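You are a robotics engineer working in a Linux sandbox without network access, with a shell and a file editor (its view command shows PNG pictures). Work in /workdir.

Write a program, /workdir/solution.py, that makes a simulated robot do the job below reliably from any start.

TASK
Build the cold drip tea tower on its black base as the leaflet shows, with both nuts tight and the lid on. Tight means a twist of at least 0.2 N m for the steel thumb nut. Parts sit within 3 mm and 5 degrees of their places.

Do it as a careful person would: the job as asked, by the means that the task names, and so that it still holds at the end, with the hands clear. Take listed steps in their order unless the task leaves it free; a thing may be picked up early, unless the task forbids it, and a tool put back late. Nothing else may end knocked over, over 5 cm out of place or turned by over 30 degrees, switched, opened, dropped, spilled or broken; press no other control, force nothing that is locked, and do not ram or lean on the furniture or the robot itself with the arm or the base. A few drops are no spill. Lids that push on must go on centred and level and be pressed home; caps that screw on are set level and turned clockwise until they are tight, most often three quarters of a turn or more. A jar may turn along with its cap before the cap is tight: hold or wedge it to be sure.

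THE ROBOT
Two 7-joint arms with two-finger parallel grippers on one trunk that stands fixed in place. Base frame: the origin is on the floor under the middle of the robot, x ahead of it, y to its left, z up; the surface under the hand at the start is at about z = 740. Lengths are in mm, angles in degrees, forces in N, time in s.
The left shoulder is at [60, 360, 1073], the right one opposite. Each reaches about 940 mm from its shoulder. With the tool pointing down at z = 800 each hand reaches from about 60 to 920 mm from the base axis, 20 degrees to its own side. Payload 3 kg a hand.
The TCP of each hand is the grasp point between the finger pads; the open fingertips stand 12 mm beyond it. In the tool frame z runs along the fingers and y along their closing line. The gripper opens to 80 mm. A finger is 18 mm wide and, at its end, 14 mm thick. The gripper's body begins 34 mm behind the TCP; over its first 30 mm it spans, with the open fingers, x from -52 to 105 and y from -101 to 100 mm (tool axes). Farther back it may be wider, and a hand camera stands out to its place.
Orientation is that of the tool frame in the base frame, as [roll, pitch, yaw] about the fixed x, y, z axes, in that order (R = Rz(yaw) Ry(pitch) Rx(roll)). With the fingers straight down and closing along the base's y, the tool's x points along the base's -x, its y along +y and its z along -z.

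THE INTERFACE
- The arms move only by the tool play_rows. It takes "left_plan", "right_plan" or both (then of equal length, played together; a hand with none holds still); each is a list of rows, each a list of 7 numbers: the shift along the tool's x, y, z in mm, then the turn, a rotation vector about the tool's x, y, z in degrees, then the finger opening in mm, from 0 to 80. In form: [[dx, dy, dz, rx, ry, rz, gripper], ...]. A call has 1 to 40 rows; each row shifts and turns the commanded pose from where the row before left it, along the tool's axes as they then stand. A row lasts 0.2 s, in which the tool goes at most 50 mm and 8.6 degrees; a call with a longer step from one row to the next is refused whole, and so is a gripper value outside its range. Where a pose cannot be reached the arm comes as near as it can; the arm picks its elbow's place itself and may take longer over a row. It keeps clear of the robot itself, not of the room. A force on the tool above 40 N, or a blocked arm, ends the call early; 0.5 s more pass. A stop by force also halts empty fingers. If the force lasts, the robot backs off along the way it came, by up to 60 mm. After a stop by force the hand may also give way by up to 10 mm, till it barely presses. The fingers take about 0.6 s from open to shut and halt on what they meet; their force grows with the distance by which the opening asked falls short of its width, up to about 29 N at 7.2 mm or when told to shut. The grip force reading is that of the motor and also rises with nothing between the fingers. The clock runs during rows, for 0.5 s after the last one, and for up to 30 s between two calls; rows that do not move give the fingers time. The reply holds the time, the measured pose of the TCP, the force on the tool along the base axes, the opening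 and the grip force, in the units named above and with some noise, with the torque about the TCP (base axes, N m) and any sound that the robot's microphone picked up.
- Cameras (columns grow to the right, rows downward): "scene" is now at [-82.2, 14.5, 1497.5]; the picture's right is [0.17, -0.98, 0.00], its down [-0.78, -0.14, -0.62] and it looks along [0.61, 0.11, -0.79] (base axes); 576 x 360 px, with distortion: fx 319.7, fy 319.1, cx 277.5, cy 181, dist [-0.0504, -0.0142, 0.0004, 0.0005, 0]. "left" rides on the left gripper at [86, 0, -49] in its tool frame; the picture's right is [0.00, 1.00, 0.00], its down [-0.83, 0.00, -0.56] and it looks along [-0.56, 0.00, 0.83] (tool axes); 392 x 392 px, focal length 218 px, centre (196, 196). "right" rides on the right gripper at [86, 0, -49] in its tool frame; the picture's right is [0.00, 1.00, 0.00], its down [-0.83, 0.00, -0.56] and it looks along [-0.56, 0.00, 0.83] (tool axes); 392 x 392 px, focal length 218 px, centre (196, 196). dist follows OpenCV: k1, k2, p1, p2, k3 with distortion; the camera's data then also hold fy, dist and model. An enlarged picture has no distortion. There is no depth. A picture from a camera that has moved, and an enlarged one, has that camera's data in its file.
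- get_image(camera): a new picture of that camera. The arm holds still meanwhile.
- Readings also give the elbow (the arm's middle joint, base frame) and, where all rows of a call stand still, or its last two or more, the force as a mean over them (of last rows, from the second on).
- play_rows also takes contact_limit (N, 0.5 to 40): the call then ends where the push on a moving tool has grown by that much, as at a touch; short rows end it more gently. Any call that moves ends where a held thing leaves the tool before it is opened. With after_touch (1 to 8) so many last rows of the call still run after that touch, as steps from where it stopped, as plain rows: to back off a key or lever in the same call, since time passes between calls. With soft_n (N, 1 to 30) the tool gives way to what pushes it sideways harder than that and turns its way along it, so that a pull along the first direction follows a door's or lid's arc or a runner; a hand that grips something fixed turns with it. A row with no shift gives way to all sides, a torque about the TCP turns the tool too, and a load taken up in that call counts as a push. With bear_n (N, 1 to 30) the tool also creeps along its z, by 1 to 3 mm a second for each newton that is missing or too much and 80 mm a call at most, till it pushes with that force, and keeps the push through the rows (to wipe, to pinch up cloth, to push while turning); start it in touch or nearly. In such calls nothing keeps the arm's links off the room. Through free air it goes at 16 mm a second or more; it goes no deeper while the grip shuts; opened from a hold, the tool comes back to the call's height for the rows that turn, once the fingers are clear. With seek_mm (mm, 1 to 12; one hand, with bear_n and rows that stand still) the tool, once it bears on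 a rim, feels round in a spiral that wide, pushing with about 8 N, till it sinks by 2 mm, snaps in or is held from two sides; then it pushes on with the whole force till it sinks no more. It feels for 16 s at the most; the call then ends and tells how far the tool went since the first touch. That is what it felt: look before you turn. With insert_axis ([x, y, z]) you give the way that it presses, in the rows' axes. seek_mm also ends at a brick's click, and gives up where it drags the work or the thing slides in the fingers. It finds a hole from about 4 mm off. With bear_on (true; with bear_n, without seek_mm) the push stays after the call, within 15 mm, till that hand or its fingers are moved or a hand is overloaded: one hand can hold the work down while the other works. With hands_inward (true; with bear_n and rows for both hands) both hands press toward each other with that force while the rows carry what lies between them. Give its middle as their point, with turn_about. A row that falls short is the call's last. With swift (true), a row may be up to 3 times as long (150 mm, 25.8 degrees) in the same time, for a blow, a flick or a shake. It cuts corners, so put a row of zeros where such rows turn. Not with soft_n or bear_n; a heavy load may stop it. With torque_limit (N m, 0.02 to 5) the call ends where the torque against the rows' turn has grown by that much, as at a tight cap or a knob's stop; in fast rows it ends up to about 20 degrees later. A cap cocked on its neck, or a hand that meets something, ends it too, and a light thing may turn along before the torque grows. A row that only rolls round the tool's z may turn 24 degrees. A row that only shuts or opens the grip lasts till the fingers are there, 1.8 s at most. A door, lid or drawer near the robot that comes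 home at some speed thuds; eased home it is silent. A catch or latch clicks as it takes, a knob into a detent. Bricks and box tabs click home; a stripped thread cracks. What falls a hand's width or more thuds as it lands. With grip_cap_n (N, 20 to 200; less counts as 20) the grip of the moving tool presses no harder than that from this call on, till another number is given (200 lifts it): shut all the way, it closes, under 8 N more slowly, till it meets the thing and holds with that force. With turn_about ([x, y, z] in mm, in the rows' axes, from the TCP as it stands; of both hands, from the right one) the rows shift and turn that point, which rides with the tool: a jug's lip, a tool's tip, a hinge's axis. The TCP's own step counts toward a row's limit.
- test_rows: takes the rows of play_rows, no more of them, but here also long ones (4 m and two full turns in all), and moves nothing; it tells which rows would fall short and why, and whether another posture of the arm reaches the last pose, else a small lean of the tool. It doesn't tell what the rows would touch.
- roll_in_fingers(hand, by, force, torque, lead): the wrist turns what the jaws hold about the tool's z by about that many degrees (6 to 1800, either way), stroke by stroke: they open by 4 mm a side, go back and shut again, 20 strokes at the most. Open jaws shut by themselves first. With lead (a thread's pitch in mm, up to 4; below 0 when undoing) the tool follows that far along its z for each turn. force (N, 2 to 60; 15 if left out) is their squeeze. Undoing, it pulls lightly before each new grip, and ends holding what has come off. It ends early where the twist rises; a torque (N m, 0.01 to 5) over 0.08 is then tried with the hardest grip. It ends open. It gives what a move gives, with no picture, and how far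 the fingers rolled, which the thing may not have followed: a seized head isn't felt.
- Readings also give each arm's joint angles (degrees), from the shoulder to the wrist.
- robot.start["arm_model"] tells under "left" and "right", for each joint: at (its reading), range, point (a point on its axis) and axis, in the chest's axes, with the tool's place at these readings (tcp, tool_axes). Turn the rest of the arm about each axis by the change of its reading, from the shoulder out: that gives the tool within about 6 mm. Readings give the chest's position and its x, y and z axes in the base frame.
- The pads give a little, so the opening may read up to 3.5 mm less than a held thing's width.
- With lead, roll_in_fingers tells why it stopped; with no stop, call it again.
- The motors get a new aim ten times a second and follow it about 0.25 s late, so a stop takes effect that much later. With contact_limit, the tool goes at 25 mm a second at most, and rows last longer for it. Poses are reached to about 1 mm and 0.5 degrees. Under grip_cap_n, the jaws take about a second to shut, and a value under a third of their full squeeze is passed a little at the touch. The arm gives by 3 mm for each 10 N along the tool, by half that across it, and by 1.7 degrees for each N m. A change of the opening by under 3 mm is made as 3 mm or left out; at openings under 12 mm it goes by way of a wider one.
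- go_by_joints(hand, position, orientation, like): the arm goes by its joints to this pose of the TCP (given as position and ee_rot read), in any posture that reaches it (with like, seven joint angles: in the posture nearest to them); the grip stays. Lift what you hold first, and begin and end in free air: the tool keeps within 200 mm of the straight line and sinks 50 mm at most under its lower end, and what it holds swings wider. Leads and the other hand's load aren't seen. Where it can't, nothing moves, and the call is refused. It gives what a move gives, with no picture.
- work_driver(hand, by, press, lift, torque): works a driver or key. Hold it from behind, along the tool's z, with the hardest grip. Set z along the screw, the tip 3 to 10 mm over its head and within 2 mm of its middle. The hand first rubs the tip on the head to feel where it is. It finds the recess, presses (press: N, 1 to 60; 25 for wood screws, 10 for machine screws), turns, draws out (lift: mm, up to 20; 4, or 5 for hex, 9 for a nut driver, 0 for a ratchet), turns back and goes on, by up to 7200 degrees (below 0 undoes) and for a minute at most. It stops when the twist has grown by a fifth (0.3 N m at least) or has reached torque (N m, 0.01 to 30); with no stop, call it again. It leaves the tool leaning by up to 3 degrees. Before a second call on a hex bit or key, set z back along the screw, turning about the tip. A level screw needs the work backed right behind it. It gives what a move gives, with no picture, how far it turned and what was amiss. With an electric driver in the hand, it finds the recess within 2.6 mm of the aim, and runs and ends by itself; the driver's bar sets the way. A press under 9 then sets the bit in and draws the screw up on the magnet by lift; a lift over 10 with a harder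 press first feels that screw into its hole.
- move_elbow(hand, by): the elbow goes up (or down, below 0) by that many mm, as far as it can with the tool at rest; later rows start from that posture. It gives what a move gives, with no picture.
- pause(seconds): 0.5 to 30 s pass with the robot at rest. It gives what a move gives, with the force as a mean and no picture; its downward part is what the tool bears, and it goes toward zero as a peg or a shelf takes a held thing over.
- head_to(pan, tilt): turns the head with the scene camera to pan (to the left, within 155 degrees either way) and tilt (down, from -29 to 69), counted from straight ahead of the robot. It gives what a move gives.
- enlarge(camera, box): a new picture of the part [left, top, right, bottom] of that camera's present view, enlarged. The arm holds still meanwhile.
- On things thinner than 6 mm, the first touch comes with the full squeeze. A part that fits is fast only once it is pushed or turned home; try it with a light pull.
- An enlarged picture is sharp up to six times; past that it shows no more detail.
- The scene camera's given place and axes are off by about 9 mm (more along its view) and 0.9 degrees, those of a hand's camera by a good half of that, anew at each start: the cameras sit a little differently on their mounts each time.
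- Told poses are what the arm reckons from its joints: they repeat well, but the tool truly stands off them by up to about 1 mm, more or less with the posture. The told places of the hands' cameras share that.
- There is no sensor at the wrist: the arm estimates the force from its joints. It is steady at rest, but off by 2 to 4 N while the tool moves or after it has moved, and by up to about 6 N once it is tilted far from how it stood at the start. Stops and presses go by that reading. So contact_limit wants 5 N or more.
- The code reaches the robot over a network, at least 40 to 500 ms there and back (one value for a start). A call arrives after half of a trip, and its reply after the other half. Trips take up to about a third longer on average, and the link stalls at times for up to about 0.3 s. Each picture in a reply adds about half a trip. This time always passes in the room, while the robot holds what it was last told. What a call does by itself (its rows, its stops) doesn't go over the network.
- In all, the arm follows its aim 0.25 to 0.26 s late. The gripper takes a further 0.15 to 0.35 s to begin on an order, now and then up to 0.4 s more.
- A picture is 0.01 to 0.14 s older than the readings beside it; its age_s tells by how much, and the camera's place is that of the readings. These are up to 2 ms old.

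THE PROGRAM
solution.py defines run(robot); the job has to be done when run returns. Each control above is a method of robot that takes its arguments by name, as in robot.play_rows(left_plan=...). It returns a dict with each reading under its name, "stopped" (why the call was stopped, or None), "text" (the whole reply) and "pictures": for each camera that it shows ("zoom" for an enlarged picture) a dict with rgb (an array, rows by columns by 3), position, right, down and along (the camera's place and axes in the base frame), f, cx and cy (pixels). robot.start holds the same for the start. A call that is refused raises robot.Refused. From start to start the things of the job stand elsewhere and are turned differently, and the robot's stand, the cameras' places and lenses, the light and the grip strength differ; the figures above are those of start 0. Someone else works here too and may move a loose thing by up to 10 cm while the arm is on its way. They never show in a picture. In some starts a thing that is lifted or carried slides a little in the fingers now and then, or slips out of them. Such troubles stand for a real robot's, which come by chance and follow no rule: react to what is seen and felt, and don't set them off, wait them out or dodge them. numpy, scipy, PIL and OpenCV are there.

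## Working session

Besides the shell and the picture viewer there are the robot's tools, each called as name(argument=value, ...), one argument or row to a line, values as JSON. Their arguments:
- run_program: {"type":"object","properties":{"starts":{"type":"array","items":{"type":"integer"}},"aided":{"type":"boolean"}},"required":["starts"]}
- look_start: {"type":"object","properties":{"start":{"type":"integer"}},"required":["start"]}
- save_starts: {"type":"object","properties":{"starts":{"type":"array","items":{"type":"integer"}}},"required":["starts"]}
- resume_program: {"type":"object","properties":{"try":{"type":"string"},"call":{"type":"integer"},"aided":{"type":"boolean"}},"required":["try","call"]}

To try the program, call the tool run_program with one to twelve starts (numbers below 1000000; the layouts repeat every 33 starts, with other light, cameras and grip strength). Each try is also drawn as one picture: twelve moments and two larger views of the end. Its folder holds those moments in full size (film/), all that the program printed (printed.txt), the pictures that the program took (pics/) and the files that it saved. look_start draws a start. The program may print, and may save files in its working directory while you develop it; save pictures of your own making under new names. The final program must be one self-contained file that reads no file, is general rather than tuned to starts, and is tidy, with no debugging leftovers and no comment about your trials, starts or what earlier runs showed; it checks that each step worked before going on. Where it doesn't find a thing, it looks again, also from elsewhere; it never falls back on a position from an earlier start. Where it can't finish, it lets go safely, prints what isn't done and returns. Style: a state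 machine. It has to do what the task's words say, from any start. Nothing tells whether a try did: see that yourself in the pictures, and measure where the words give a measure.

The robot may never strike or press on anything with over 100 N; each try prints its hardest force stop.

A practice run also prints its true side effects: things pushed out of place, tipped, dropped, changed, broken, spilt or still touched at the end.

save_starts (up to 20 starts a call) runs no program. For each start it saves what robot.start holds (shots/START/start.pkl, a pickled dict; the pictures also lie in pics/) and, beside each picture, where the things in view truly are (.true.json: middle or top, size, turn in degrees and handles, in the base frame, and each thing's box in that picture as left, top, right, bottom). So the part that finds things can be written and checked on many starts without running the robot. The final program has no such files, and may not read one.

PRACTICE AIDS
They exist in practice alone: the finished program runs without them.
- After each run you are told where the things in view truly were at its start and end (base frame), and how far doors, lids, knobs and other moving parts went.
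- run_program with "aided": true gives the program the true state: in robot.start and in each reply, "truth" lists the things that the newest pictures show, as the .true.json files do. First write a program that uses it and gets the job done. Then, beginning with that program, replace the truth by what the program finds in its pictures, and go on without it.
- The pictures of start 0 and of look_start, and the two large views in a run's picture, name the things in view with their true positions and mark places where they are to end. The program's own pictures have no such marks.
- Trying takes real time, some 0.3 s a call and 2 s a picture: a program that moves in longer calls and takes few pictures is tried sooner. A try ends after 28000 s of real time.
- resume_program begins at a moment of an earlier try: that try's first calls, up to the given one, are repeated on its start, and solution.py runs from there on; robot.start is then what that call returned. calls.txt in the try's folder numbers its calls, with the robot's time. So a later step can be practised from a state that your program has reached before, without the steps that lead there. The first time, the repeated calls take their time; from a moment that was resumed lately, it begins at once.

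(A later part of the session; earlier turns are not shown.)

```bash
cd /workdir; cat src/g_task.py
```

```text
# ---------------------------------------------------------------------------------------------
# The job
# ---------------------------------------------------------------------------------------------

class State(enum.Enum):
    """Each value is the name of the Builder's method for that state."""
    PARK = "park"
    FIND_BASE = "find_base"
    CALIBRATE = "calibrate"
    SURVEY = "survey"
    CHOOSE = "choose"
    APPROACH = "approach"
    GRASP = "grasp"
    LOOK_AROUND = "look_around"
    LIFT = "lift"
    SET_DOWN = "set_down"
    CARRY = "carry"
    ALIGN = "align"
    INSERT = "insert"
    TIGHTEN = "tighten"
    SETTLE = "settle"
    RELEASE = "release"
    CHECK = "check"
    RECOVER = "recover"
    ABANDON = "abandon"
    FINISH = "finish"
    DONE = "done"


OVER_PARTS, OVER_ALL = TABLE + 100, TABLE + 285
GAP = 7.0                   # between a part and its support, for the last look
NUT_TORQUE, NUT_PITCH = 0.35, 1.25
WELL_PLACED, PLACED = 1.8, 3.0
MOST_TROUBLES, MOST_PICKS, MOST_REGRIPS = 9, 24, 2      # for each part
MOST_ENDINGS = 4
# Where a part is aimed, try after try, beside the measured middle of its seat.
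NUDGES = ((0, 0), (0, 0), (0.9, 0), (-0.5, 0.8), (-0.5, -0.8), (-1.7, 0), (0.9, 1.5), (0.9, -1.5))
QUARTERS = [(x, y, x + 200, y + 200) for x in (0, 192) for y in (0, 192)]
# Where a hand looks at the table from: x, y outwards on its own side, z, yaw inwards, tilt.
VIEWPOINTS = ((470, 220, 1230, 0, -15), (680, 150, 1120, 0, -15), (380, 330, 1120, 60, -5),
              (640, 300, 1120, 110, -5), (420, 60, 1130, -50, -10))


class Builder:
    """The state machine: each state is a method that returns the next state."""

    def __init__(self, robot):
        self.robot, self.scene = robot, Scene()
        self.arms = [Arm(robot, "left"), Arm(robot, "right")]
        self.planner = Planner(self.scene, self.arms)
        self.steps = list(STEPS)    # those still to do
        self.count = Counter()      # of the troubles and tries with the present part
        self.arm = self.pick = None
        self.direct = False         # whether the pick takes the part straight into the tower
        self.tight = False          # whether the present part, if a nut, has reached its torque

    def run(self):
        state = State.PARK
        while state is not State.DONE:
            try:
                state = getattr(self, state.value)()
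            except (Trouble, self.robot.Refused) as trouble:
                print(f"{state.value}, {self.step.part if self.steps else 'at the end'}: {trouble}")
                state = self.after_trouble(state)
        left = ", ".join(step.part for step in self.steps)
        print(f"Not done; these are not in the tower: {left}." if left else "The tower is built.")

    def after_trouble(self, state):
        if state in (State.ABANDON, State.FINISH):
            self.count["endings"] += 1
            return State.FINISH if self.count["endings"] < MOST_ENDINGS else State.DONE
        self.count["troubles"] += 1
        if self.count["troubles"] > MOST_TROUBLES:
            return State.ABANDON
        if state in (State.APPROACH, State.GRASP):
            self.planner.failed.append(self.pick)
        return state if state in (State.PARK, State.FIND_BASE, State.CALIBRATE) else State.RECOVER

    @property
    def step(self):
        return self.steps[0]

    @property
    def is_nut(self):
        return self.step.part.endswith("nut")

    @property
    def is_shelf(self):
        return self.step.part.endswith("shelf")

    # ----- moving and looking

    def other(self, arm):
        return self.arms[arm is self.arms[0]]

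    def floor(self):
        return OVER_PARTS if "leaflet" in self.scene.places else OVER_ALL

    def stow(self, arm):
        if apart(arm.pose, arm.home)[0] > 10:
            other = self.other(arm)
            cloud = np.vstack([cloud_of(self.scene.bodies()), other.chain.cloud(other.joints)])
            arm.travel(arm.home, cloud, self.floor())

    def travel(self, arm, goal):
        self.stow(self.other(arm))
        arm.travel(goal, self.planner.cloud(arm), self.floor())

    def back_off(self, arm):
        """Takes the hand and its load up, as far as the arm can, till they are clear of what is near."""
        near = "base" in self.scene.places and self.scene.over_base(arm.pose[:3, 3], 20)
        way = (self.scene.tower_top() + 23 if near else OVER_PARTS) - lowest(arm.pose, arm.corners())
        if arm.pose[2, 3] < OVER_ALL + 60:
            arm.glide(backed(arm.aim, max(way, 25.0)), 15.0)

    def measure_load(self, view):
        """Finds out how the part sits in the fingers, and tells whether it is seen there."""
        fit = measure_held(view, self.arm.load)
        if fit.quality < 0.6:
            self.arm.refresh()
        if fit.quality > 0.4:
            self.arm.load = Body(self.arm.load.shape, fit.pose)
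        return fit.quality > 0.4

    def load_in(self, view):
        """Measures the held part, and returns it where the picture shows it."""
        if not self.measure_load(view):
            raise Trouble("the part is not seen in the fingers")
        return Body(self.arm.load.shape, view.tool @ self.arm.load.pose)

    def locate_base(self, view, held=()):
        if not self.scene.locate("base", [view], held):
            raise Trouble("the base is not where it was")

    def over_seat(self, height):
        """The tool pose that holds the part's foot at this height over its support's."""
        shape, pose = self.arm.held
        return shape.aligned(self.scene.seat(self.step, height), pose) @ inverse(self.arm.load.pose)

    def height_of(self, z):
        return z - self.scene.places[self.step.support][2, 3]

    def foot_height(self):
        return self.height_of(self.arm.held.pose[2, 3])

    def rest_height(self):
        """The lowest height to which the fingers can take the part's foot."""
        fingertips = self.height_of(lowest(self.arm.pose, finger_shape(0).corners))
        return max(self.step.seat, self.foot_height() - fingertips + self.step.rim + 1.2)

    # ----- getting ready

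    def park(self):
        for arm in self.arms:
            arm.rise(max(0.0, OVER_ALL + 40 - arm.pose[2, 3]))
        for arm in self.arms:
            self.stow(arm)
        return State.FIND_BASE

    def find_base(self):
        camera = Camera()
        for pan, tilt in ((0, 50), (20, 45), (-20, 55)):
            self.robot.head_to(pan=pan, tilt=tilt)
            view = View(self.robot.get_image(camera="scene")["pictures"]["scene"], camera)
            for fit in Chart([view], [], cell=4.0).candidates(SHAPES["base"], 1):
                if fit.quality > 0.5:
                    self.scene.places["base"] = fit.pose
                    return State.CALIBRATE
        raise Trouble("the base is not seen")

    def calibrate(self):
        """Each hand's camera finds its own mount from pictures of the base."""
        for arm in self.arms:
            sightings, base, arm.camera.mount = [], self.scene.places["base"], np.eye(4)
            for pose in self.planner.views_of_base(arm):
                self.travel(arm, pose)
                if not sightings:
                    chart = Chart([arm.look()], [], base[:2, 3] - 280, base[:2, 3] + 280)
                    base = next((fit.pose for fit in chart.candidates(SHAPES["base"], 1)), base)
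                view = arm.look(arm.frame_around(apply(base, ROUGH_BASE.corners * 1.15)))
                fit, sighting = sight_base(view, base, 25.0)
                if fit.quality > 0.6:
                    sightings.append(sighting)
                    base, miss = calibrate(arm.camera, sightings, base)
                    self.scene.places["base"] = base
            if len(sightings) < 4 or miss > 1.0:
                raise Trouble(f"the {arm.side} camera's pictures of the base do not agree")
        return State.SURVEY

    def survey(self):
        """Looks over the table, from one place after another, till every thing is found."""
        scene, part, views = self.scene, self.step.part, []
        for index, (x, y, z, yaw, tilt) in enumerate(VIEWPOINTS):
            for arm in self.arms[::-1]:
                self.travel(arm, tool_pose((x, y * arm.outwards, z), -yaw * arm.outwards, tilt))
                views += [arm.look(box) for box in QUARTERS]
            # Fallen parts are harder to make out, so they are judged from more sides.
            if index >= scene.disturbed and scene.find_all(self.step, views):
                break
        for name in ("leaflet", part):
            if name not in scene.places:
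                scene.mistakes.clear()
                raise Trouble(f"the {name} is not seen")
        return State.CHOOSE

    # ----- taking a part

    def choose(self):
        if self.step.part not in self.scene.places:
            return State.SURVEY
        self.count["picks"] += 1
        if self.count["picks"] > MOST_PICKS:
            return State.ABANDON
        self.pick, self.direct = self.planner.choose(self.step)
        self.arm = self.pick.arm
        return State.APPROACH

    def approach(self):
        """Comes over the part and looks whether it and its neighbours are as they were."""
        arm, scene = self.arm, self.scene
        planned = dict(scene.places)
        arm.set_fingers(self.pick.grip.opening)
        self.travel(arm, backed(self.pick.pose, self.pick.lift))
        if not self.sight_part(scene.disturbed):
            return State.LOOK_AROUND
        scene.review([arm.look()])
        return State.GRASP if self.follow_part(planned) else State.CHOOSE

    def sight_part(self, may_have_fallen):
        """Measures the part from close by, and tells whether it is there."""
        name, scene = self.step.part, self.scene
        views = [self.arm.look_at(scene.body(name))]
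        if not shown(views, scene.body(name), scene.bodies(name), 0.25):
            return True
        if may_have_fallen and not scene.in_seat(self.step, scene.places[name]):
            return scene.inspect(name, views)
        return scene.confirm(name, views)

    def follow_part(self, planned):
        """Moves the pick along with the part, and tells whether things are still much as planned."""
        before, now = planned[self.step.part], self.scene.places[self.step.part]
        turns = self.is_shelf or posture(now) == 1 or posture(now) != posture(before)
        change = now @ inverse(before) if turns else frame((now - before)[:3, 3])
        self.pick = self.pick._replace(pose=change @ self.pick.pose)
        moved = max(apart(pose, self.scene.places[name])[0] for name, pose in planned.items())
        return max(moved, apart(change, np.eye(4))[1]) < 8

    def grasp(self):
        """Goes down to the part, with a look at it half way and one at the end, and shuts the fingers."""
        name, arm, scene = self.step.part, self.arm, self.scene
        arm.go(backed(self.pick.pose, self.pick.lift))
        up = way_out(self.pick.pose)
        for way, pace in ((35.0, 5.0), (0.0, 2.5)):
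            if arm.lower([((arm.pose - self.pick.pose)[:3, 3] @ up - way, pace)], up=up):
                raise Trouble("the hand met something on its way to the part")
            planned = dict(scene.places)
            there = self.sight_part(scene.disturbed and way > 0)
            if not (there and self.follow_part(planned)):
                arm.go(backed(arm.aim, self.pick.lift - way), 25.0)
                return State.CHOOSE if there else State.LOOK_AROUND
            arm.steer(backed(self.pick.pose, way), tolerance=0.7, tries=2)
        # The fingers will centre the part between them, and leave it as it is in the other two ways.
        pose = SHAPES[name].aligned(scene.places[name], self.pick.pose)
        planned, found = inverse(self.pick.pose) @ pose, inverse(arm.pose) @ pose
        load = Body(SHAPES[name], shifted(planned, (found - planned)[:3, 3] * [1, 0, 1]))
        if not arm.take(load, self.pick.grip.width):
            raise Trouble("the fingers did not shut on the part")
        del scene.places[name]
        scene.mistakes.clear()
        self.count["nudges"] = self.count["setbacks"] = 0
        return State.LIFT

    def look_around(self):
        """The part is not under the hand; it may have been moved."""
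        name, scene = self.step.part, self.scene
        middle = apply(scene.places.pop(name), SHAPES[name].middle)
        scene.mistakes.append(middle)
        if not scene.find(name, [self.arm.look()], middle, scene.disturbed):
            raise Trouble("the part is not where it was")
        return State.CHOOSE

    def lift(self):
        """Lifts the part; one that has been taken again in its seat stays in there."""
        step, arm = self.step, self.arm
        if self.direct and self.scene.in_seat(step, arm.held.pose):
            if self.is_nut:
                return State.TIGHTEN
            arm.rise(2.0)
            self.load_in(arm.look_at(arm.held))
            return State.INSERT
        arm.go(backed(arm.aim, self.pick.lift), 25.0)
        return State.CARRY if self.direct else State.SET_DOWN

    def set_down(self):
        """Puts the part on a free spot from which it can be taken anew."""
        step, arm, opening = self.step, self.arm, self.pick.grip.opening
        self.measure_load(arm.look_at(arm.held))
        rest = self.planner.relay(step, arm, arm.load, opening, self.planner.seaters(step))
        if rest is None:
            raise Trouble("there is no free spot for the part")
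        letting_go = rest.tool @ arm.load.pose
        self.travel(arm, backed(rest.tool, rest.lift))
        view = arm.look()
        doubt = 5 if self.measure_load(view) else 25
        self.scene.review([view], [arm.held])
        if overlap(Body(arm.load.shape, rest.pose), self.scene.bodies()) > -12:
            raise Trouble("the spot for the part is no longer free")
        goal, fingers = letting_go @ inverse(arm.load.pose), finger_shape(round(opening)).corners
        goal = shifted(goal, max(0.0, TABLE + 1.5 - lowest(goal, fingers)) * UP)
        arm.go(backed(goal, rest.lift))
        spare = min(4.0, lowest(goal, fingers) - TABLE - 1.5)
        arm.lower([(rest.lift - 1 - doubt, 5.0), (1 + doubt + spare, 0.8)], up=way_out(goal))
        if arm.pose[2, 3] > goal[2, 3] + doubt:
            raise Trouble("the part met something over the table")
        self.scene.places[step.part] = rest.pose
        arm.let_go(opening)
        arm.go(backed(arm.aim, rest.lift), 25.0)
        return State.CHOOSE

    # ----- putting it into the tower

    def carry(self):
        """Brings the part over the tower and measures both."""
        step, arm, seat = self.step, self.arm, self.scene.seat(self.step)
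        seated, merit = self.planner.seating(arm, step, inverse(arm.load.pose), self.pick.grip.width + 6)
        if not np.isfinite(merit) or not workable(seated):
            return State.SET_DOWN
        over = shifted(seated, (self.scene.tower_top() + 25 - seat[2, 3]) * UP)
        if self.is_shelf:
            # It would hide the posts, so it is held aside: away from the hand, or towards the arm.
            side = (seat - seated)[:3, 3] + (arm.chain.shoulder - seat[:3, 3]) / 100
            over = shifted(over, 77 * np.sign(side @ seat[:3, 1]) * seat[:3, 1])
        self.travel(arm, over)
        view = arm.look()
        self.locate_base(view, [self.load_in(view)])
        return State.ALIGN

    def align(self):
        """Holds the part just over its seat, looks at both, and steers the one over the other."""
        step, arm, scene = self.step, self.arm, self.scene
        if self.foot_height() > step.entry + GAP + 3:
            arm.go(self.over_seat(max(step.entry + GAP, self.height_of(scene.tower_top() + 12))), 15.0)
            if arm.lower([(self.foot_height() - step.entry - GAP, 4.0)]):
                raise Trouble("the part met something over its place")
        corners = arm.load.shape.corners
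        around = [apply(arm.held.pose, corners * [1.3, 1.3, 0.8]),
                  apply(scene.seat(step, step.entry - 8), corners * [1.3, 1.3, 0])]
        view = arm.look(arm.frame_around(np.vstack(around)))
        held = [self.load_in(view)]
        if not self.is_shelf and not scene.adjust(step.support, [view], held):
            self.locate_base(arm.look(), held)
        goal = shifted(self.over_seat(step.entry + GAP - 3), (*NUDGES[self.count["nudges"]], 0))
        if apart(arm.pose, goal)[0] > 12:
            raise Trouble("the part and its seat are far apart")
        arm.steer(goal, arm.load.pose[:3, 3])
        return State.INSERT

    def insert(self):
        """Lowers the part into its seat; if it catches, lifts it for another try."""
        step, arm, height = self.step, self.arm, self.foot_height()
        if self.is_nut:
            arm.lower([(height - step.seat, 0.7)])
            if self.foot_height() < step.entry - 1.2:
                return State.TIGHTEN
        else:
            inside, nearly = min(height, step.entry - 3), self.rest_height() + 2
            caught = arm.lower([(height - inside, 0.8), (inside - nearly, max(1.0, (inside - nearly) / 30))])
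            if caught and self.is_shelf and nearly < self.foot_height() < step.entry - 2:
                arm.feel_in()
            if self.foot_height() < nearly + 1.5:
                return State.SETTLE
        self.count["nudges"] += 1
        if self.count["nudges"] >= len(NUDGES):
            self.count["nudges"] = 0
            raise Trouble("the part does not go in")
        arm.rise(step.entry + GAP - self.foot_height(), 6.0)
        return State.ALIGN

    def tighten(self):
        step, arm = self.step, self.arm
        self.scene.places[step.part] = self.scene.seat(step)
        deepest = arm.pose[2, 3] - (self.foot_height() - step.seat) - 2.5
        for _ in range(5):
            self.tight = arm.screw(NUT_TORQUE, NUT_PITCH)
            if arm.stopped or arm.pose[2, 3] < deepest:
                break
        return State.RELEASE

    def settle(self):
        """Uses the seat's play to bring the part nearer to the tower's middle, and presses it home."""
        step, arm, rest = self.step, self.arm, self.rest_height()
        inwards = self.scene.place(step) - self.scene.seat(step)[:3, 3]
        goal = shifted(self.over_seat(rest + 2), inwards * min(1.0, 0.6 / (length(inwards) + 1e-6)))
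        arm.steer(goal, arm.load.pose[:3, 3], tries=3)
        arm.lower([(self.foot_height() - rest + step.press / 2 * (rest <= step.seat), 0.6)], step.press)
        if self.foot_height() > rest + 2:
            raise Trouble("the part does not go home")
        return State.RELEASE

    def release(self):
        step, arm = self.step, self.arm
        self.scene.places[step.part] = self.scene.seat(step)
        arm.let_go(self.pick.grip.width + (16 if step.rim else 6))
        arm.rise(max(45.0, self.scene.tower_top() + 35 - arm.pose[2, 3]), 15.0)
        return State.CHECK

    def check(self):
        """Measures the part against the tower; one that sits badly or is not tight is taken again."""
        step, arm, scene = self.step, self.arm, self.scene
        self.locate_base(arm.look_at(*scene.tower()))
        if not scene.find_in_tower(step, [arm.look_at(scene.body(step.part))]):
            raise Trouble("the part is not seen in its place")
        pose = scene.places[step.part]
        allowed = WELL_PLACED if self.count["regrips"] < MOST_REGRIPS else PLACED
        if length(pose[:3, 3] - scene.place(step)) > allowed or lean(pose) > 3 or self.is_nut and not self.tight:
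            self.count["regrips"] += 1
            return State.CHOOSE
        scene.built.append(step.part)
        del self.steps[0]
        self.count, self.tight, self.planner.failed = Counter(), False, []
        return State.CHOOSE if self.steps else State.FINISH

    # ----- after a trouble, and at the end

    def recover(self):
        """Backs off; a part that is still held is tried again, any other is looked for anew."""
        step, arm, scene = self.step, self.arm, self.scene
        if arm is None:
            return State.SURVEY
        arm.refresh()
        if not arm.load:
            arm.set_fingers(max(arm.opening, self.pick.grip.width + 6))
        self.back_off(arm)
        if arm.load:
            self.count["setbacks"] += 1
            return State.CARRY if self.direct and self.count["setbacks"] == 1 else State.SET_DOWN
        scene.disturbed = True
        scene.places.pop(step.part, None)
        if scene.over_base(arm.pose[:3, 3]):
            if scene.find_in_tower(step, [arm.look_at(Body(SHAPES[step.part], scene.seat(step)))]):
                return State.CHECK
        return State.SURVEY

    def abandon(self):
        """Gives the job up; a part that is still held is put on the table."""
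        if self.arm and self.arm.load:
            self.back_off(self.arm)
            self.set_down()
        return State.FINISH

    def finish(self):
        for arm in self.arms:
            if arm.load:
                arm.lower([(lowest(arm.pose, arm.corners()) - TABLE + 3, 3.0)])
                arm.let_go(arm.width + 10)
            self.back_off(arm)
        for arm in self.arms:
            self.stow(arm)
        return State.DONE


def run(robot):
    Builder(robot).run()
```

```bash
cd /workdir; cat src/a_geometry.py src/b_shapes.py
```

```text
"""Builds the cold drip tea tower in the order of its leaflet.

The job is a state machine (class Builder).  Parts are found by colour, measured by fitting
their outlines to the hand cameras' pictures, and moved along paths that are checked against a
model of both the arm and the things on the table.  Lengths are in mm, angles in degrees.
"""
import enum
import functools
import itertools
from collections import Counter, namedtuple

import cv2
import numpy as np
from scipy.spatial.transform import Rotation

TABLE = 740.0
UP = np.array([0.0, 0.0, 1.0])


class Trouble(Exception):
    """A step did not work as it should."""


# ---------------------------------------------------------------------------------------------
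# Poses: 4 x 4 matrices
# ---------------------------------------------------------------------------------------------

def rotation(vector):
    return Rotation.from_rotvec(vector, degrees=True).as_matrix()


def rotation_vector(matrix):
    return Rotation.from_matrix(matrix).as_rotvec(degrees=True)


def pose_of(position, axes):
    pose = np.zeros(np.shape(position)[:-1] + (4, 4))
    pose[..., :3, :3], pose[..., :3, 3], pose[..., 3, 3] = axes, position, 1
    return pose


def frame(position=(0, 0, 0), yaw=0.0, pitch=0.0, roll=0.0):
    return pose_of(position, Rotation.from_euler("xyz", [roll, pitch, yaw], degrees=True).as_matrix())


def inverse(pose):
    return pose_of(-pose[:3, :3].T @ pose[:3, 3], pose[:3, :3].T)


def apply(pose, points):
    return np.asarray(points) @ pose[:3, :3].T + pose[:3, 3]


def shifted(pose, offset):
    return pose_of(pose[..., :3, 3] + offset, pose[..., :3, :3])


def motion(six):
    """The pose made of a shift (the first three numbers) and a rotation vector."""
    return pose_of(six[:3], rotation(six[3:]))


def length(vectors):
    return np.linalg.norm(vectors, axis=-1)


def unit(vectors):
    return vectors / np.maximum(length(vectors), 1e-9)[..., None]


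def bearing(vector):
    return float(np.degrees(np.arctan2(vector[1], vector[0])))


def wrapped(angle, period=360.0):
    return (angle + period / 2) % period - period / 2


def lean(pose):
    """The angle between a pose's z axis and the vertical."""
    return float(np.degrees(np.arccos(np.clip(pose[2, 2], -1, 1))))


def apart(first, second):
    """The distance and the angle between two poses."""
    between = inverse(first) @ second
    return float(length(between[:3, 3])), float(length(rotation_vector(between[:3, :3])))


def posture(pose):
    """0 for a thing that stands, 1 for one that lies, 2 for one that is upside down."""
    return int(lean(pose) > 10) + int(lean(pose) > 170)


def turned_by(pose, yaw):
    """The pose turned about the vertical through its origin."""
    return pose_of(pose[:3, 3], rotation(yaw * UP) @ pose[:3, :3])


def span(reach, step):
    count = int(reach / step)
    return np.arange(-count, count + 1) * step


def grid(*axes):
    return np.stack(np.meshgrid(*axes, indexing="ij"), -1).reshape(-1, len(axes)).astype(float)


POINTING_DOWN = frame(pitch=180)


def tool_pose(position, yaw, tilt=0.0):
    """Fingers down, with the camera looking towards yaw; tilt leans the fingers that way."""
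    return frame(position, yaw, -tilt) @ POINTING_DOWN


def way_out(tools):
    """The steepest direction in which each finger stays in its own plane."""
    return unit(UP - tools[..., 2:3, 1] * tools[..., :3, 1])


def backed(tools, way):
    return shifted(tools, np.asarray(way)[..., None] * way_out(tools))


# ---------------------------------------------------------------------------------------------
# Shapes: what the things look like and how much room they take
# ---------------------------------------------------------------------------------------------

def circle(x, radius, z, spacing):
    """Points and tangents of a level circle around (x, 0, z)."""
    count = max(12, int(2 * np.pi * radius / spacing))
    angle = (np.arange(count) + 0.5) * 2 * np.pi / count
    radial = np.stack([np.cos(angle), np.sin(angle), 0 * angle], 1)
    return radial * radius + [x, 0, z], np.cross(UP, radial)


def segment(start, end, spacing):
    start, end = np.array(start, float), np.array(end, float)
    count = max(2, int(length(end - start) / spacing))
    share = (np.arange(count)[:, None] + 0.5) / count
    return start + share * (end - start), np.tile(unit(end - start), (count, 1))


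def disc(outer, z, inner=0.0, x=0.0):
    points = grid(span(outer, 1.5), span(outer, 1.5), [z])
    radius = length(points[:, :2])
    return points[(radius >= inner) & (radius <= outer)] + [x, 0, 0]


def oblong(half_x, half_y, z, rim=None, hole=0.0):
    points = grid(span(half_x, 2.0), span(half_y, 2.0), [z])
    keep = length(points[:, :2]) >= hole
    if rim:
        keep &= (abs(points[:, 0]) > half_x - rim) | (abs(points[:, 1]) > half_y - rim)
    return points[keep]


class Shape:
    """Upright cylinders and boxes, the edges that they show, and patches of colour."""

    def __init__(self, symmetry=None, spacing=2.0, colour=None, leans=(0,), steady=0):
        self.symmetry = symmetry    # the turn about z that leaves it alike; None if it is round
        self.spacing = spacing      # of the points along its edges
        self.colour = colour        # what gives it away however it lies
        self.leans = leans          # those in which it can rest on the table
        self.steady = steady        # tipped by this much, it falls back safely
        self.edges, self.walls, self.cylinders, self.boxes, self.patches = [], [], [], [], []

    def rim(self, radius, z, x=0.0):
        self.edges.append(circle(x, radius, z, self.spacing))
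        return self

    def polygon(self, corners):
        for start, end in zip(corners, np.roll(corners, 1, axis=0)):
            self.edges.append(segment(start, end, self.spacing))
        return self

    def turned(self, profile, x=0.0, rounded=0.0):
        """Adds a body of revolution, as (radius, z) from the foot up; a rounded foot shows higher."""
        for radius, z in profile:
            self.rim(radius, max(z, rounded), x)
        for (r0, z0), (r1, z1) in zip(profile, profile[1:]):
            if z1 > z0:
                self.walls.append((x, r0, z0, r1, z1))
                steps = int(abs(r1 - r0) / 2.5) + 1
                radii, levels = np.linspace(r0, r1, steps + 1), np.linspace(z0, z1, steps + 1)
                self.cylinders += [(x, min(radii[i:i + 2]), levels[i], levels[i + 1]) for i in range(steps)]
        return self

    def cylinder(self, radius, low, high):
        self.cylinders.append((0.0, radius, low, high))
        return self

    def prism(self, radius, sides, low, high):
        angle = (np.arange(sides) + 0.5) * 2 * np.pi / sides
        for z in (low, high):
            self.polygon(np.stack([radius * np.cos(angle), radius * np.sin(angle), 0 * angle + z], 1))
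        flats = radius * np.cos(np.pi / sides)
        self.walls.append((0.0, (radius + flats) / 2, low, (radius + flats) / 2, high))
        return self.cylinder(flats, low, high)

    def box(self, low, high, edges=False):
        self.boxes.append((np.minimum(low, high).astype(float), np.maximum(low, high).astype(float)))
        if edges:
            for z in (low[2], high[2]):
                self.polygon([(low[0], low[1], z), (high[0], low[1], z), (high[0], high[1], z),
                              (low[0], high[1], z)])
        return self

    def patch(self, colour, points, weight):
        """Says that these points have a colour or, with a weight below 0, that they lack it."""
        self.patches.append((colour, points, weight))
        return self

    def resting(self, angle):
        """Its pose when it leans by the angle, with its middle over the origin and its underside at 0."""
        pose = frame(pitch=angle)
        underside = min((z * pose[2, 2] - radius * abs(pose[2, 0]) for _, radius, *ends in self.cylinders
                         for z in ends), default=0.0)
        return shifted(pose, [-pose[0, 2] * self.middle[2], 0, -underside])

    def aligned(self, pose, other):
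        """The pose that looks like the given one and whose y axis is nearest to another's."""
        angle = bearing(pose[:3, :3].T @ other[:3, 1]) - 90
        return pose @ frame(yaw=angle - wrapped(angle, self.symmetry) if self.symmetry else angle)

    def hides(self, eye, points, margin=-0.1):
        """Which of the points lie behind the shape as seen from the eye."""
        ray = eye - points
        ray[abs(ray) < 1e-6] = 1e-6
        hidden = np.zeros(len(points), bool)
        for low, high in self.boxes:
            a, b = (low - margin - points) / ray, (high + margin - points) / ray
            hidden |= np.maximum(np.minimum(a, b).max(1), 0) < np.minimum(np.maximum(a, b).min(1), 1)
        for x, radius, low, high in self.cylinders:
            a, b = (low - margin - points[:, 2]) / ray[:, 2], (high + margin - points[:, 2]) / ray[:, 2]
            first, last = np.maximum(np.minimum(a, b), 0), np.minimum(np.maximum(a, b), 1)
            offset = points[:, :2] - [x, 0]
            nearest = np.clip(-(offset * ray[:, :2]).sum(1) / (ray[:, :2] ** 2).sum(1), first, last)
            hidden |= (first < last) & (length(offset + nearest[:, None] * ray[:, :2]) < radius + margin)
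        return hidden

    def outline(self, eye):
        """Points and tangents of the edges and flanks that the eye sees."""
        curves = list(self.edges)
        for x, r0, z0, r1, z1 in self.walls:
            offset = eye[:2] - [x, 0]
            cosine = (r0 + (r1 - r0) * (eye[2] - z0) / (z1 - z0)) / max(length(offset), 1e-6)
            if abs(cosine) < 1 and z1 - z0 > 3:
                for angle in np.radians(bearing(offset)) + np.array([1, -1]) * np.arccos(cosine):
                    c, s = np.cos(angle), np.sin(angle)
                    curves.append(segment((x + r0 * c, r0 * s, z0), (x + r1 * c, r1 * s, z1), self.spacing))
        points, tangents = (np.vstack(part) for part in zip(*curves))
        seen = ~self.hides(eye, points)
        return points[seen], tangents[seen]

    def distance(self, points):
        """How far the points are from the shape; below 0 inside it."""
        best = np.full(points.shape[:-1], np.inf)
        for low, high in self.boxes:
            gap = np.maximum(low - points, points - high)
            best = np.minimum(best, length(np.maximum(gap, 0)) + np.minimum(gap.max(-1), 0))
        for x, radius, low, high in self.cylinders:
            side = np.hypot(points[..., 0] - x, points[..., 1]) - radius
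            end = np.maximum(low - points[..., 2], points[..., 2] - high)
            best = np.minimum(best, np.hypot(np.maximum(side, 0), np.maximum(end, 0))
                              + np.minimum(np.maximum(side, end), 0))
        return best

    def hulls(self):
        """The corner points of each solid."""
        return ([grid(*zip(low, high)) for low, high in self.boxes]
                + [np.vstack([circle(x, radius, z, 12.0)[0] for z in (low, high)])
                   for x, radius, low, high in self.cylinders])

    def corners(self):
        return np.vstack(self.hulls)

    def middle(self):
        return UP * self.corners[:, 2].max() / 2

    def radius(self):
        return length(self.corners - self.middle).max()

    def spins(self):
        """Turns about its own axis that leave it alike."""
        return np.array([frame(yaw=yaw) for yaw in range(0, 360, self.symmetry or 6)])

    def cloud(self):
        """Small spheres (x, y, z, radius) that stand for the shape as an obstacle."""
        spheres = []
        for low, high in self.boxes:
            axes = [np.linspace(a, b, int((b - a) / 22) + 2) for a, b in zip(low, high)]
            spheres.append(grid(axes[0], axes[1], [high[2]], [0]))
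        for x, radius, low, high in self.cylinders:
            if radius < 10:
                spheres.append(grid([x], [0], np.arange(high - radius / 2, low - radius, -radius), [radius]))
            else:
                for z in np.arange(high, low, -20):
                    rim = circle(x, radius, z, 10.0)[0]
                    spheres.append(np.column_stack([rim, np.zeros(len(rim))]))
        return np.vstack(spheres)


POST_X = 64.0
PLATE_TOP, RING_TOP, LOWER_SHOULDER, UPPER_SHOULDER, POST_TOP = 24.0, 31.5, 104.0, 196.0, 224.0
SHELF_THICKNESS = 14.0
SPIGOT, GREEN_FLOOR, GREEN_HEIGHT, BLUE_HEIGHT = 22.0, 27.0, 76.3, 92.4
LID_PLUG = 8.0


def base_shape(plate_edges):
    shape = Shape(180, 2.5).box((-90, -60, 0), (90, 60, PLATE_TOP), plate_edges)
    shape.rim(34, RING_TOP).rim(29, RING_TOP)
    for x in (-POST_X, POST_X):
        shape.turned([(9, PLATE_TOP), (9, LOWER_SHOULDER), (7, LOWER_SHOULDER), (7, UPPER_SHOULDER),
                      (4, UPPER_SHOULDER), (4, POST_TOP - 1.5), (3, POST_TOP)], x)
    around = oblong(112, 82, 12, rim=10)
    return (shape.patch("black", oblong(84, 54, PLATE_TOP, hole=38), 0.6)
            .patch("brass", disc(33, RING_TOP, 30), 0.4).patch("black", around, -0.5))


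def shelf_shape(colour, middle_hole, post_hole):
    top = SHELF_THICKNESS
    shape = Shape(180, 2.5, colour).box((-82, -29, 0), (82, 29, top), edges=True).rim(middle_hole, top)
    shape.rim(post_hole, top, -POST_X).rim(post_hole, top, POST_X)
    return (shape.patch(colour, oblong(79, 26, top, hole=middle_hole + 3), 1.0)
            .patch(colour, disc(middle_hole - 6, top), -0.25)
            .patch(colour, oblong(98, 45, top, rim=8), -0.7))


def glass_shape(colour, radius, spigot_radius, shoulder, height):
    on_spigot = np.degrees(np.arctan2(SPIGOT, radius - spigot_radius))
    shape = Shape(colour=colour, leans=(0, on_spigot, 90, 180), steady=6)
    shape.turned([(spigot_radius, 0), (spigot_radius, shoulder), (radius, shoulder), (radius, height)],
                 rounded=0.8)
    return (shape.rim(radius - 3, height).patch(colour, disc(radius - 2, shoulder + 6), 0.5)
            .patch(colour, disc(radius - 2, height - 6), 0.5).patch("table", disc(8, SPIGOT / 2), -0.5)
            .patch(colour, disc(radius + 26, 50, radius + 16), -0.4))


def flask_shape():
    shape = Shape(colour="amber", leans=(0, 90, 180), steady=12)
    shape.turned([(27.9, 0), (27.9, 46), (18, 60.4), (18, 66)], rounded=1.0).rim(15, 66)
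    return (shape.patch("amber", disc(26, 2), 0.4).patch("amber", disc(26, 44), 0.4)
            .patch("amber", disc(17, 66), 0.2).patch("amber", disc(54, 30, 44), -0.5))


def sieve_shape():
    shape = Shape(spacing=1.5, colour="edge", leans=(0, 106), steady=20)
    shape.turned([(21.9, 0), (22, 4), (3, 4), (3, 39.4), (7, 39.4), (7, 55.5), (5, 57.6)])
    return (shape.patch("steel", disc(21, 4), 0.8).patch("steel", disc(5, 58), 0.2)
            .patch("table", disc(36, 4, 27), 0.5))


def nut_shape():
    shape = Shape(30, 1.0, "edge", leans=(0, 47, 90, 180), steady=16)
    shape.turned([(8, 0), (8, 5)]).prism(13, 12, 5, 16).rim(4.3, 0).rim(4.3, 16)
    return (shape.patch("steel", disc(12, 16, 6), 0.7).patch("hole", disc(3, 16), 0.4)
            .patch("table", disc(28, 10, 20), 0.4))


def lid_shape():
    shape = Shape(spacing=1.5, colour="walnut", leans=(0, 137), steady=56)
    shape.turned([(25, 0), (25, LID_PLUG), (29.4, LID_PLUG), (29.4, 12)])
    shape.turned([(9, 14.4), (9, 29.5), (7, 32.5)]).cylinder(15, 12, 13.5)
    return (shape.patch("walnut", disc(27, 12), 1.0).patch("walnut", disc(46, 12, 36), -1.0)
            .patch("table", disc(46, 12, 36), 0.3))


def leaflet_shape():
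    """A board that leans back from its front edge, and the stand behind it."""
    def front(z):
        return -96 + z * 150 / 265

    def across(z, xs):
        return grid(xs, front(z) + span(6, 3.0), [z])

    shape = Shape(360, 12.0).polygon([(-210, -96, 0), (210, -96, 0), (210, 54, 265), (-210, 54, 265)])
    shape.box((-214, -100, -1), (214, 96, -0.5))
    for z in np.arange(1, 13) * 265 / 12:
        shape.box((-210, front(z), z - 22), (210, front(z) + (60 if z < 200 else 3), z))
    for z in (20, 95, 170, 245):
        shape.patch("paper", across(z, span(204, 3.0)), 0.25).patch("table", across(z, span(204, 3.0)), -0.25)
        shape.patch("paper", across(z, np.r_[-240:-222:3, 222:240:3]), -0.1)
    return (shape.patch("table", across(0, span(204, 3.0)) - [0, 20, 0], 0.3)
            .patch("paper", across(295, span(204, 3.0)), -0.3))


ROUGH_BASE = base_shape(plate_edges=True)
SHAPES = {
    "base": base_shape(plate_edges=False),
    "leaflet": leaflet_shape(),
    "flask": flask_shape(),
    "dark shelf": shelf_shape("walnut", 19, 8),
    "green glass": glass_shape("green", 25.95, 17.9, 22.9, GREEN_HEIGHT),
    "sieve": sieve_shape(),
    "pale shelf": shelf_shape("pale", 16, 4.75),
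    "first nut": nut_shape(),
    "second nut": nut_shape(),
    "blue glass": glass_shape("blue", 28.9, 15, 23.5, BLUE_HEIGHT),
    "lid": lid_shape(),
}

HOUSING = Shape().box((-20, -103, -112), (20, 103, -34))
PALM = (Shape().box((-20, -103, -112), (20, 103, -34)).cylinder(32, -112, -90).cylinder(45, -170, -112)
        .box((-52, -17, -110), (-28, 17, -46))      # the box opposite the camera
        .box((73, -14, -88), (110, 14, -50))        # the camera
        .box((25, -6, -100), (80, 6, -74))          # its bracket
        .box((-28, -92, -160), (28, 92, -112)))     # the handle on the wrist, on either side


@functools.lru_cache(maxsize=None)
def finger_shape(opening):
    shape = Shape()
    for side in (-1, 1):
        for half_x, inner, outer, back, front in ((9, 0, 14.5, -6, 12), (10, 6, 21, -15, -6),
                                                  (10.5, 11, 27, -34, -15)):
            shape.box((-half_x, side * (opening / 2 + inner), back),
                      (half_x, side * (opening / 2 + outer), front))
    return shape


Body = namedtuple("Body", "shape pose")


def outline_of(body, eye, others):
    """Points and tangents of the body's edges that the others do not hide from the eye."""
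    points, tangents = body.shape.outline(apply(inverse(body.pose), eye))
    points, tangents = apply(body.pose, points), tangents @ body.pose[:3, :3].T
    for other in others:
        back = inverse(other.pose)
        seen = ~other.shape.hides(apply(back, eye), apply(back, points), 0.0)
        points, tangents = points[seen], tangents[seen]
    return points, tangents


class Tower(Shape):
    """The base and the parts in it, to be measured as one."""

    def __init__(self, bodies):
        super().__init__(180)
        self.bodies = [Body(shape, inverse(bodies[0].pose) @ pose) for shape, pose in bodies]
        self.patches = SHAPES["base"].patches

    def outline(self, eye):
        curves = [outline_of(body, eye, [other for other in self.bodies if other is not body])
                  for body in self.bodies]
        return tuple(np.vstack(part) for part in zip(*curves))


def corners_of(*bodies):
    return np.vstack([apply(body.pose, body.shape.corners) for body in bodies])


def overlap(body, others):
    """How deep the body's edges reach into the others."""
    points = apply(body.pose, np.vstack([points for points, _ in body.shape.edges]))
    return -min((other.shape.distance(apply(inverse(other.pose), points)).min() for other in others), default=0)


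def lowest(poses, corners):
    """For each pose, the height of the lowest of the corners that ride on it."""
    return (poses[..., 2, :3] @ corners.T).min(-1) + poses[..., 2, 3]


def cloud_of(bodies):
    clouds = [np.column_stack([apply(body.pose, body.shape.cloud[:, :3]), body.shape.cloud[:, 3]])
              for body in bodies]
    return np.vstack(clouds + [np.zeros((0, 4))])
```

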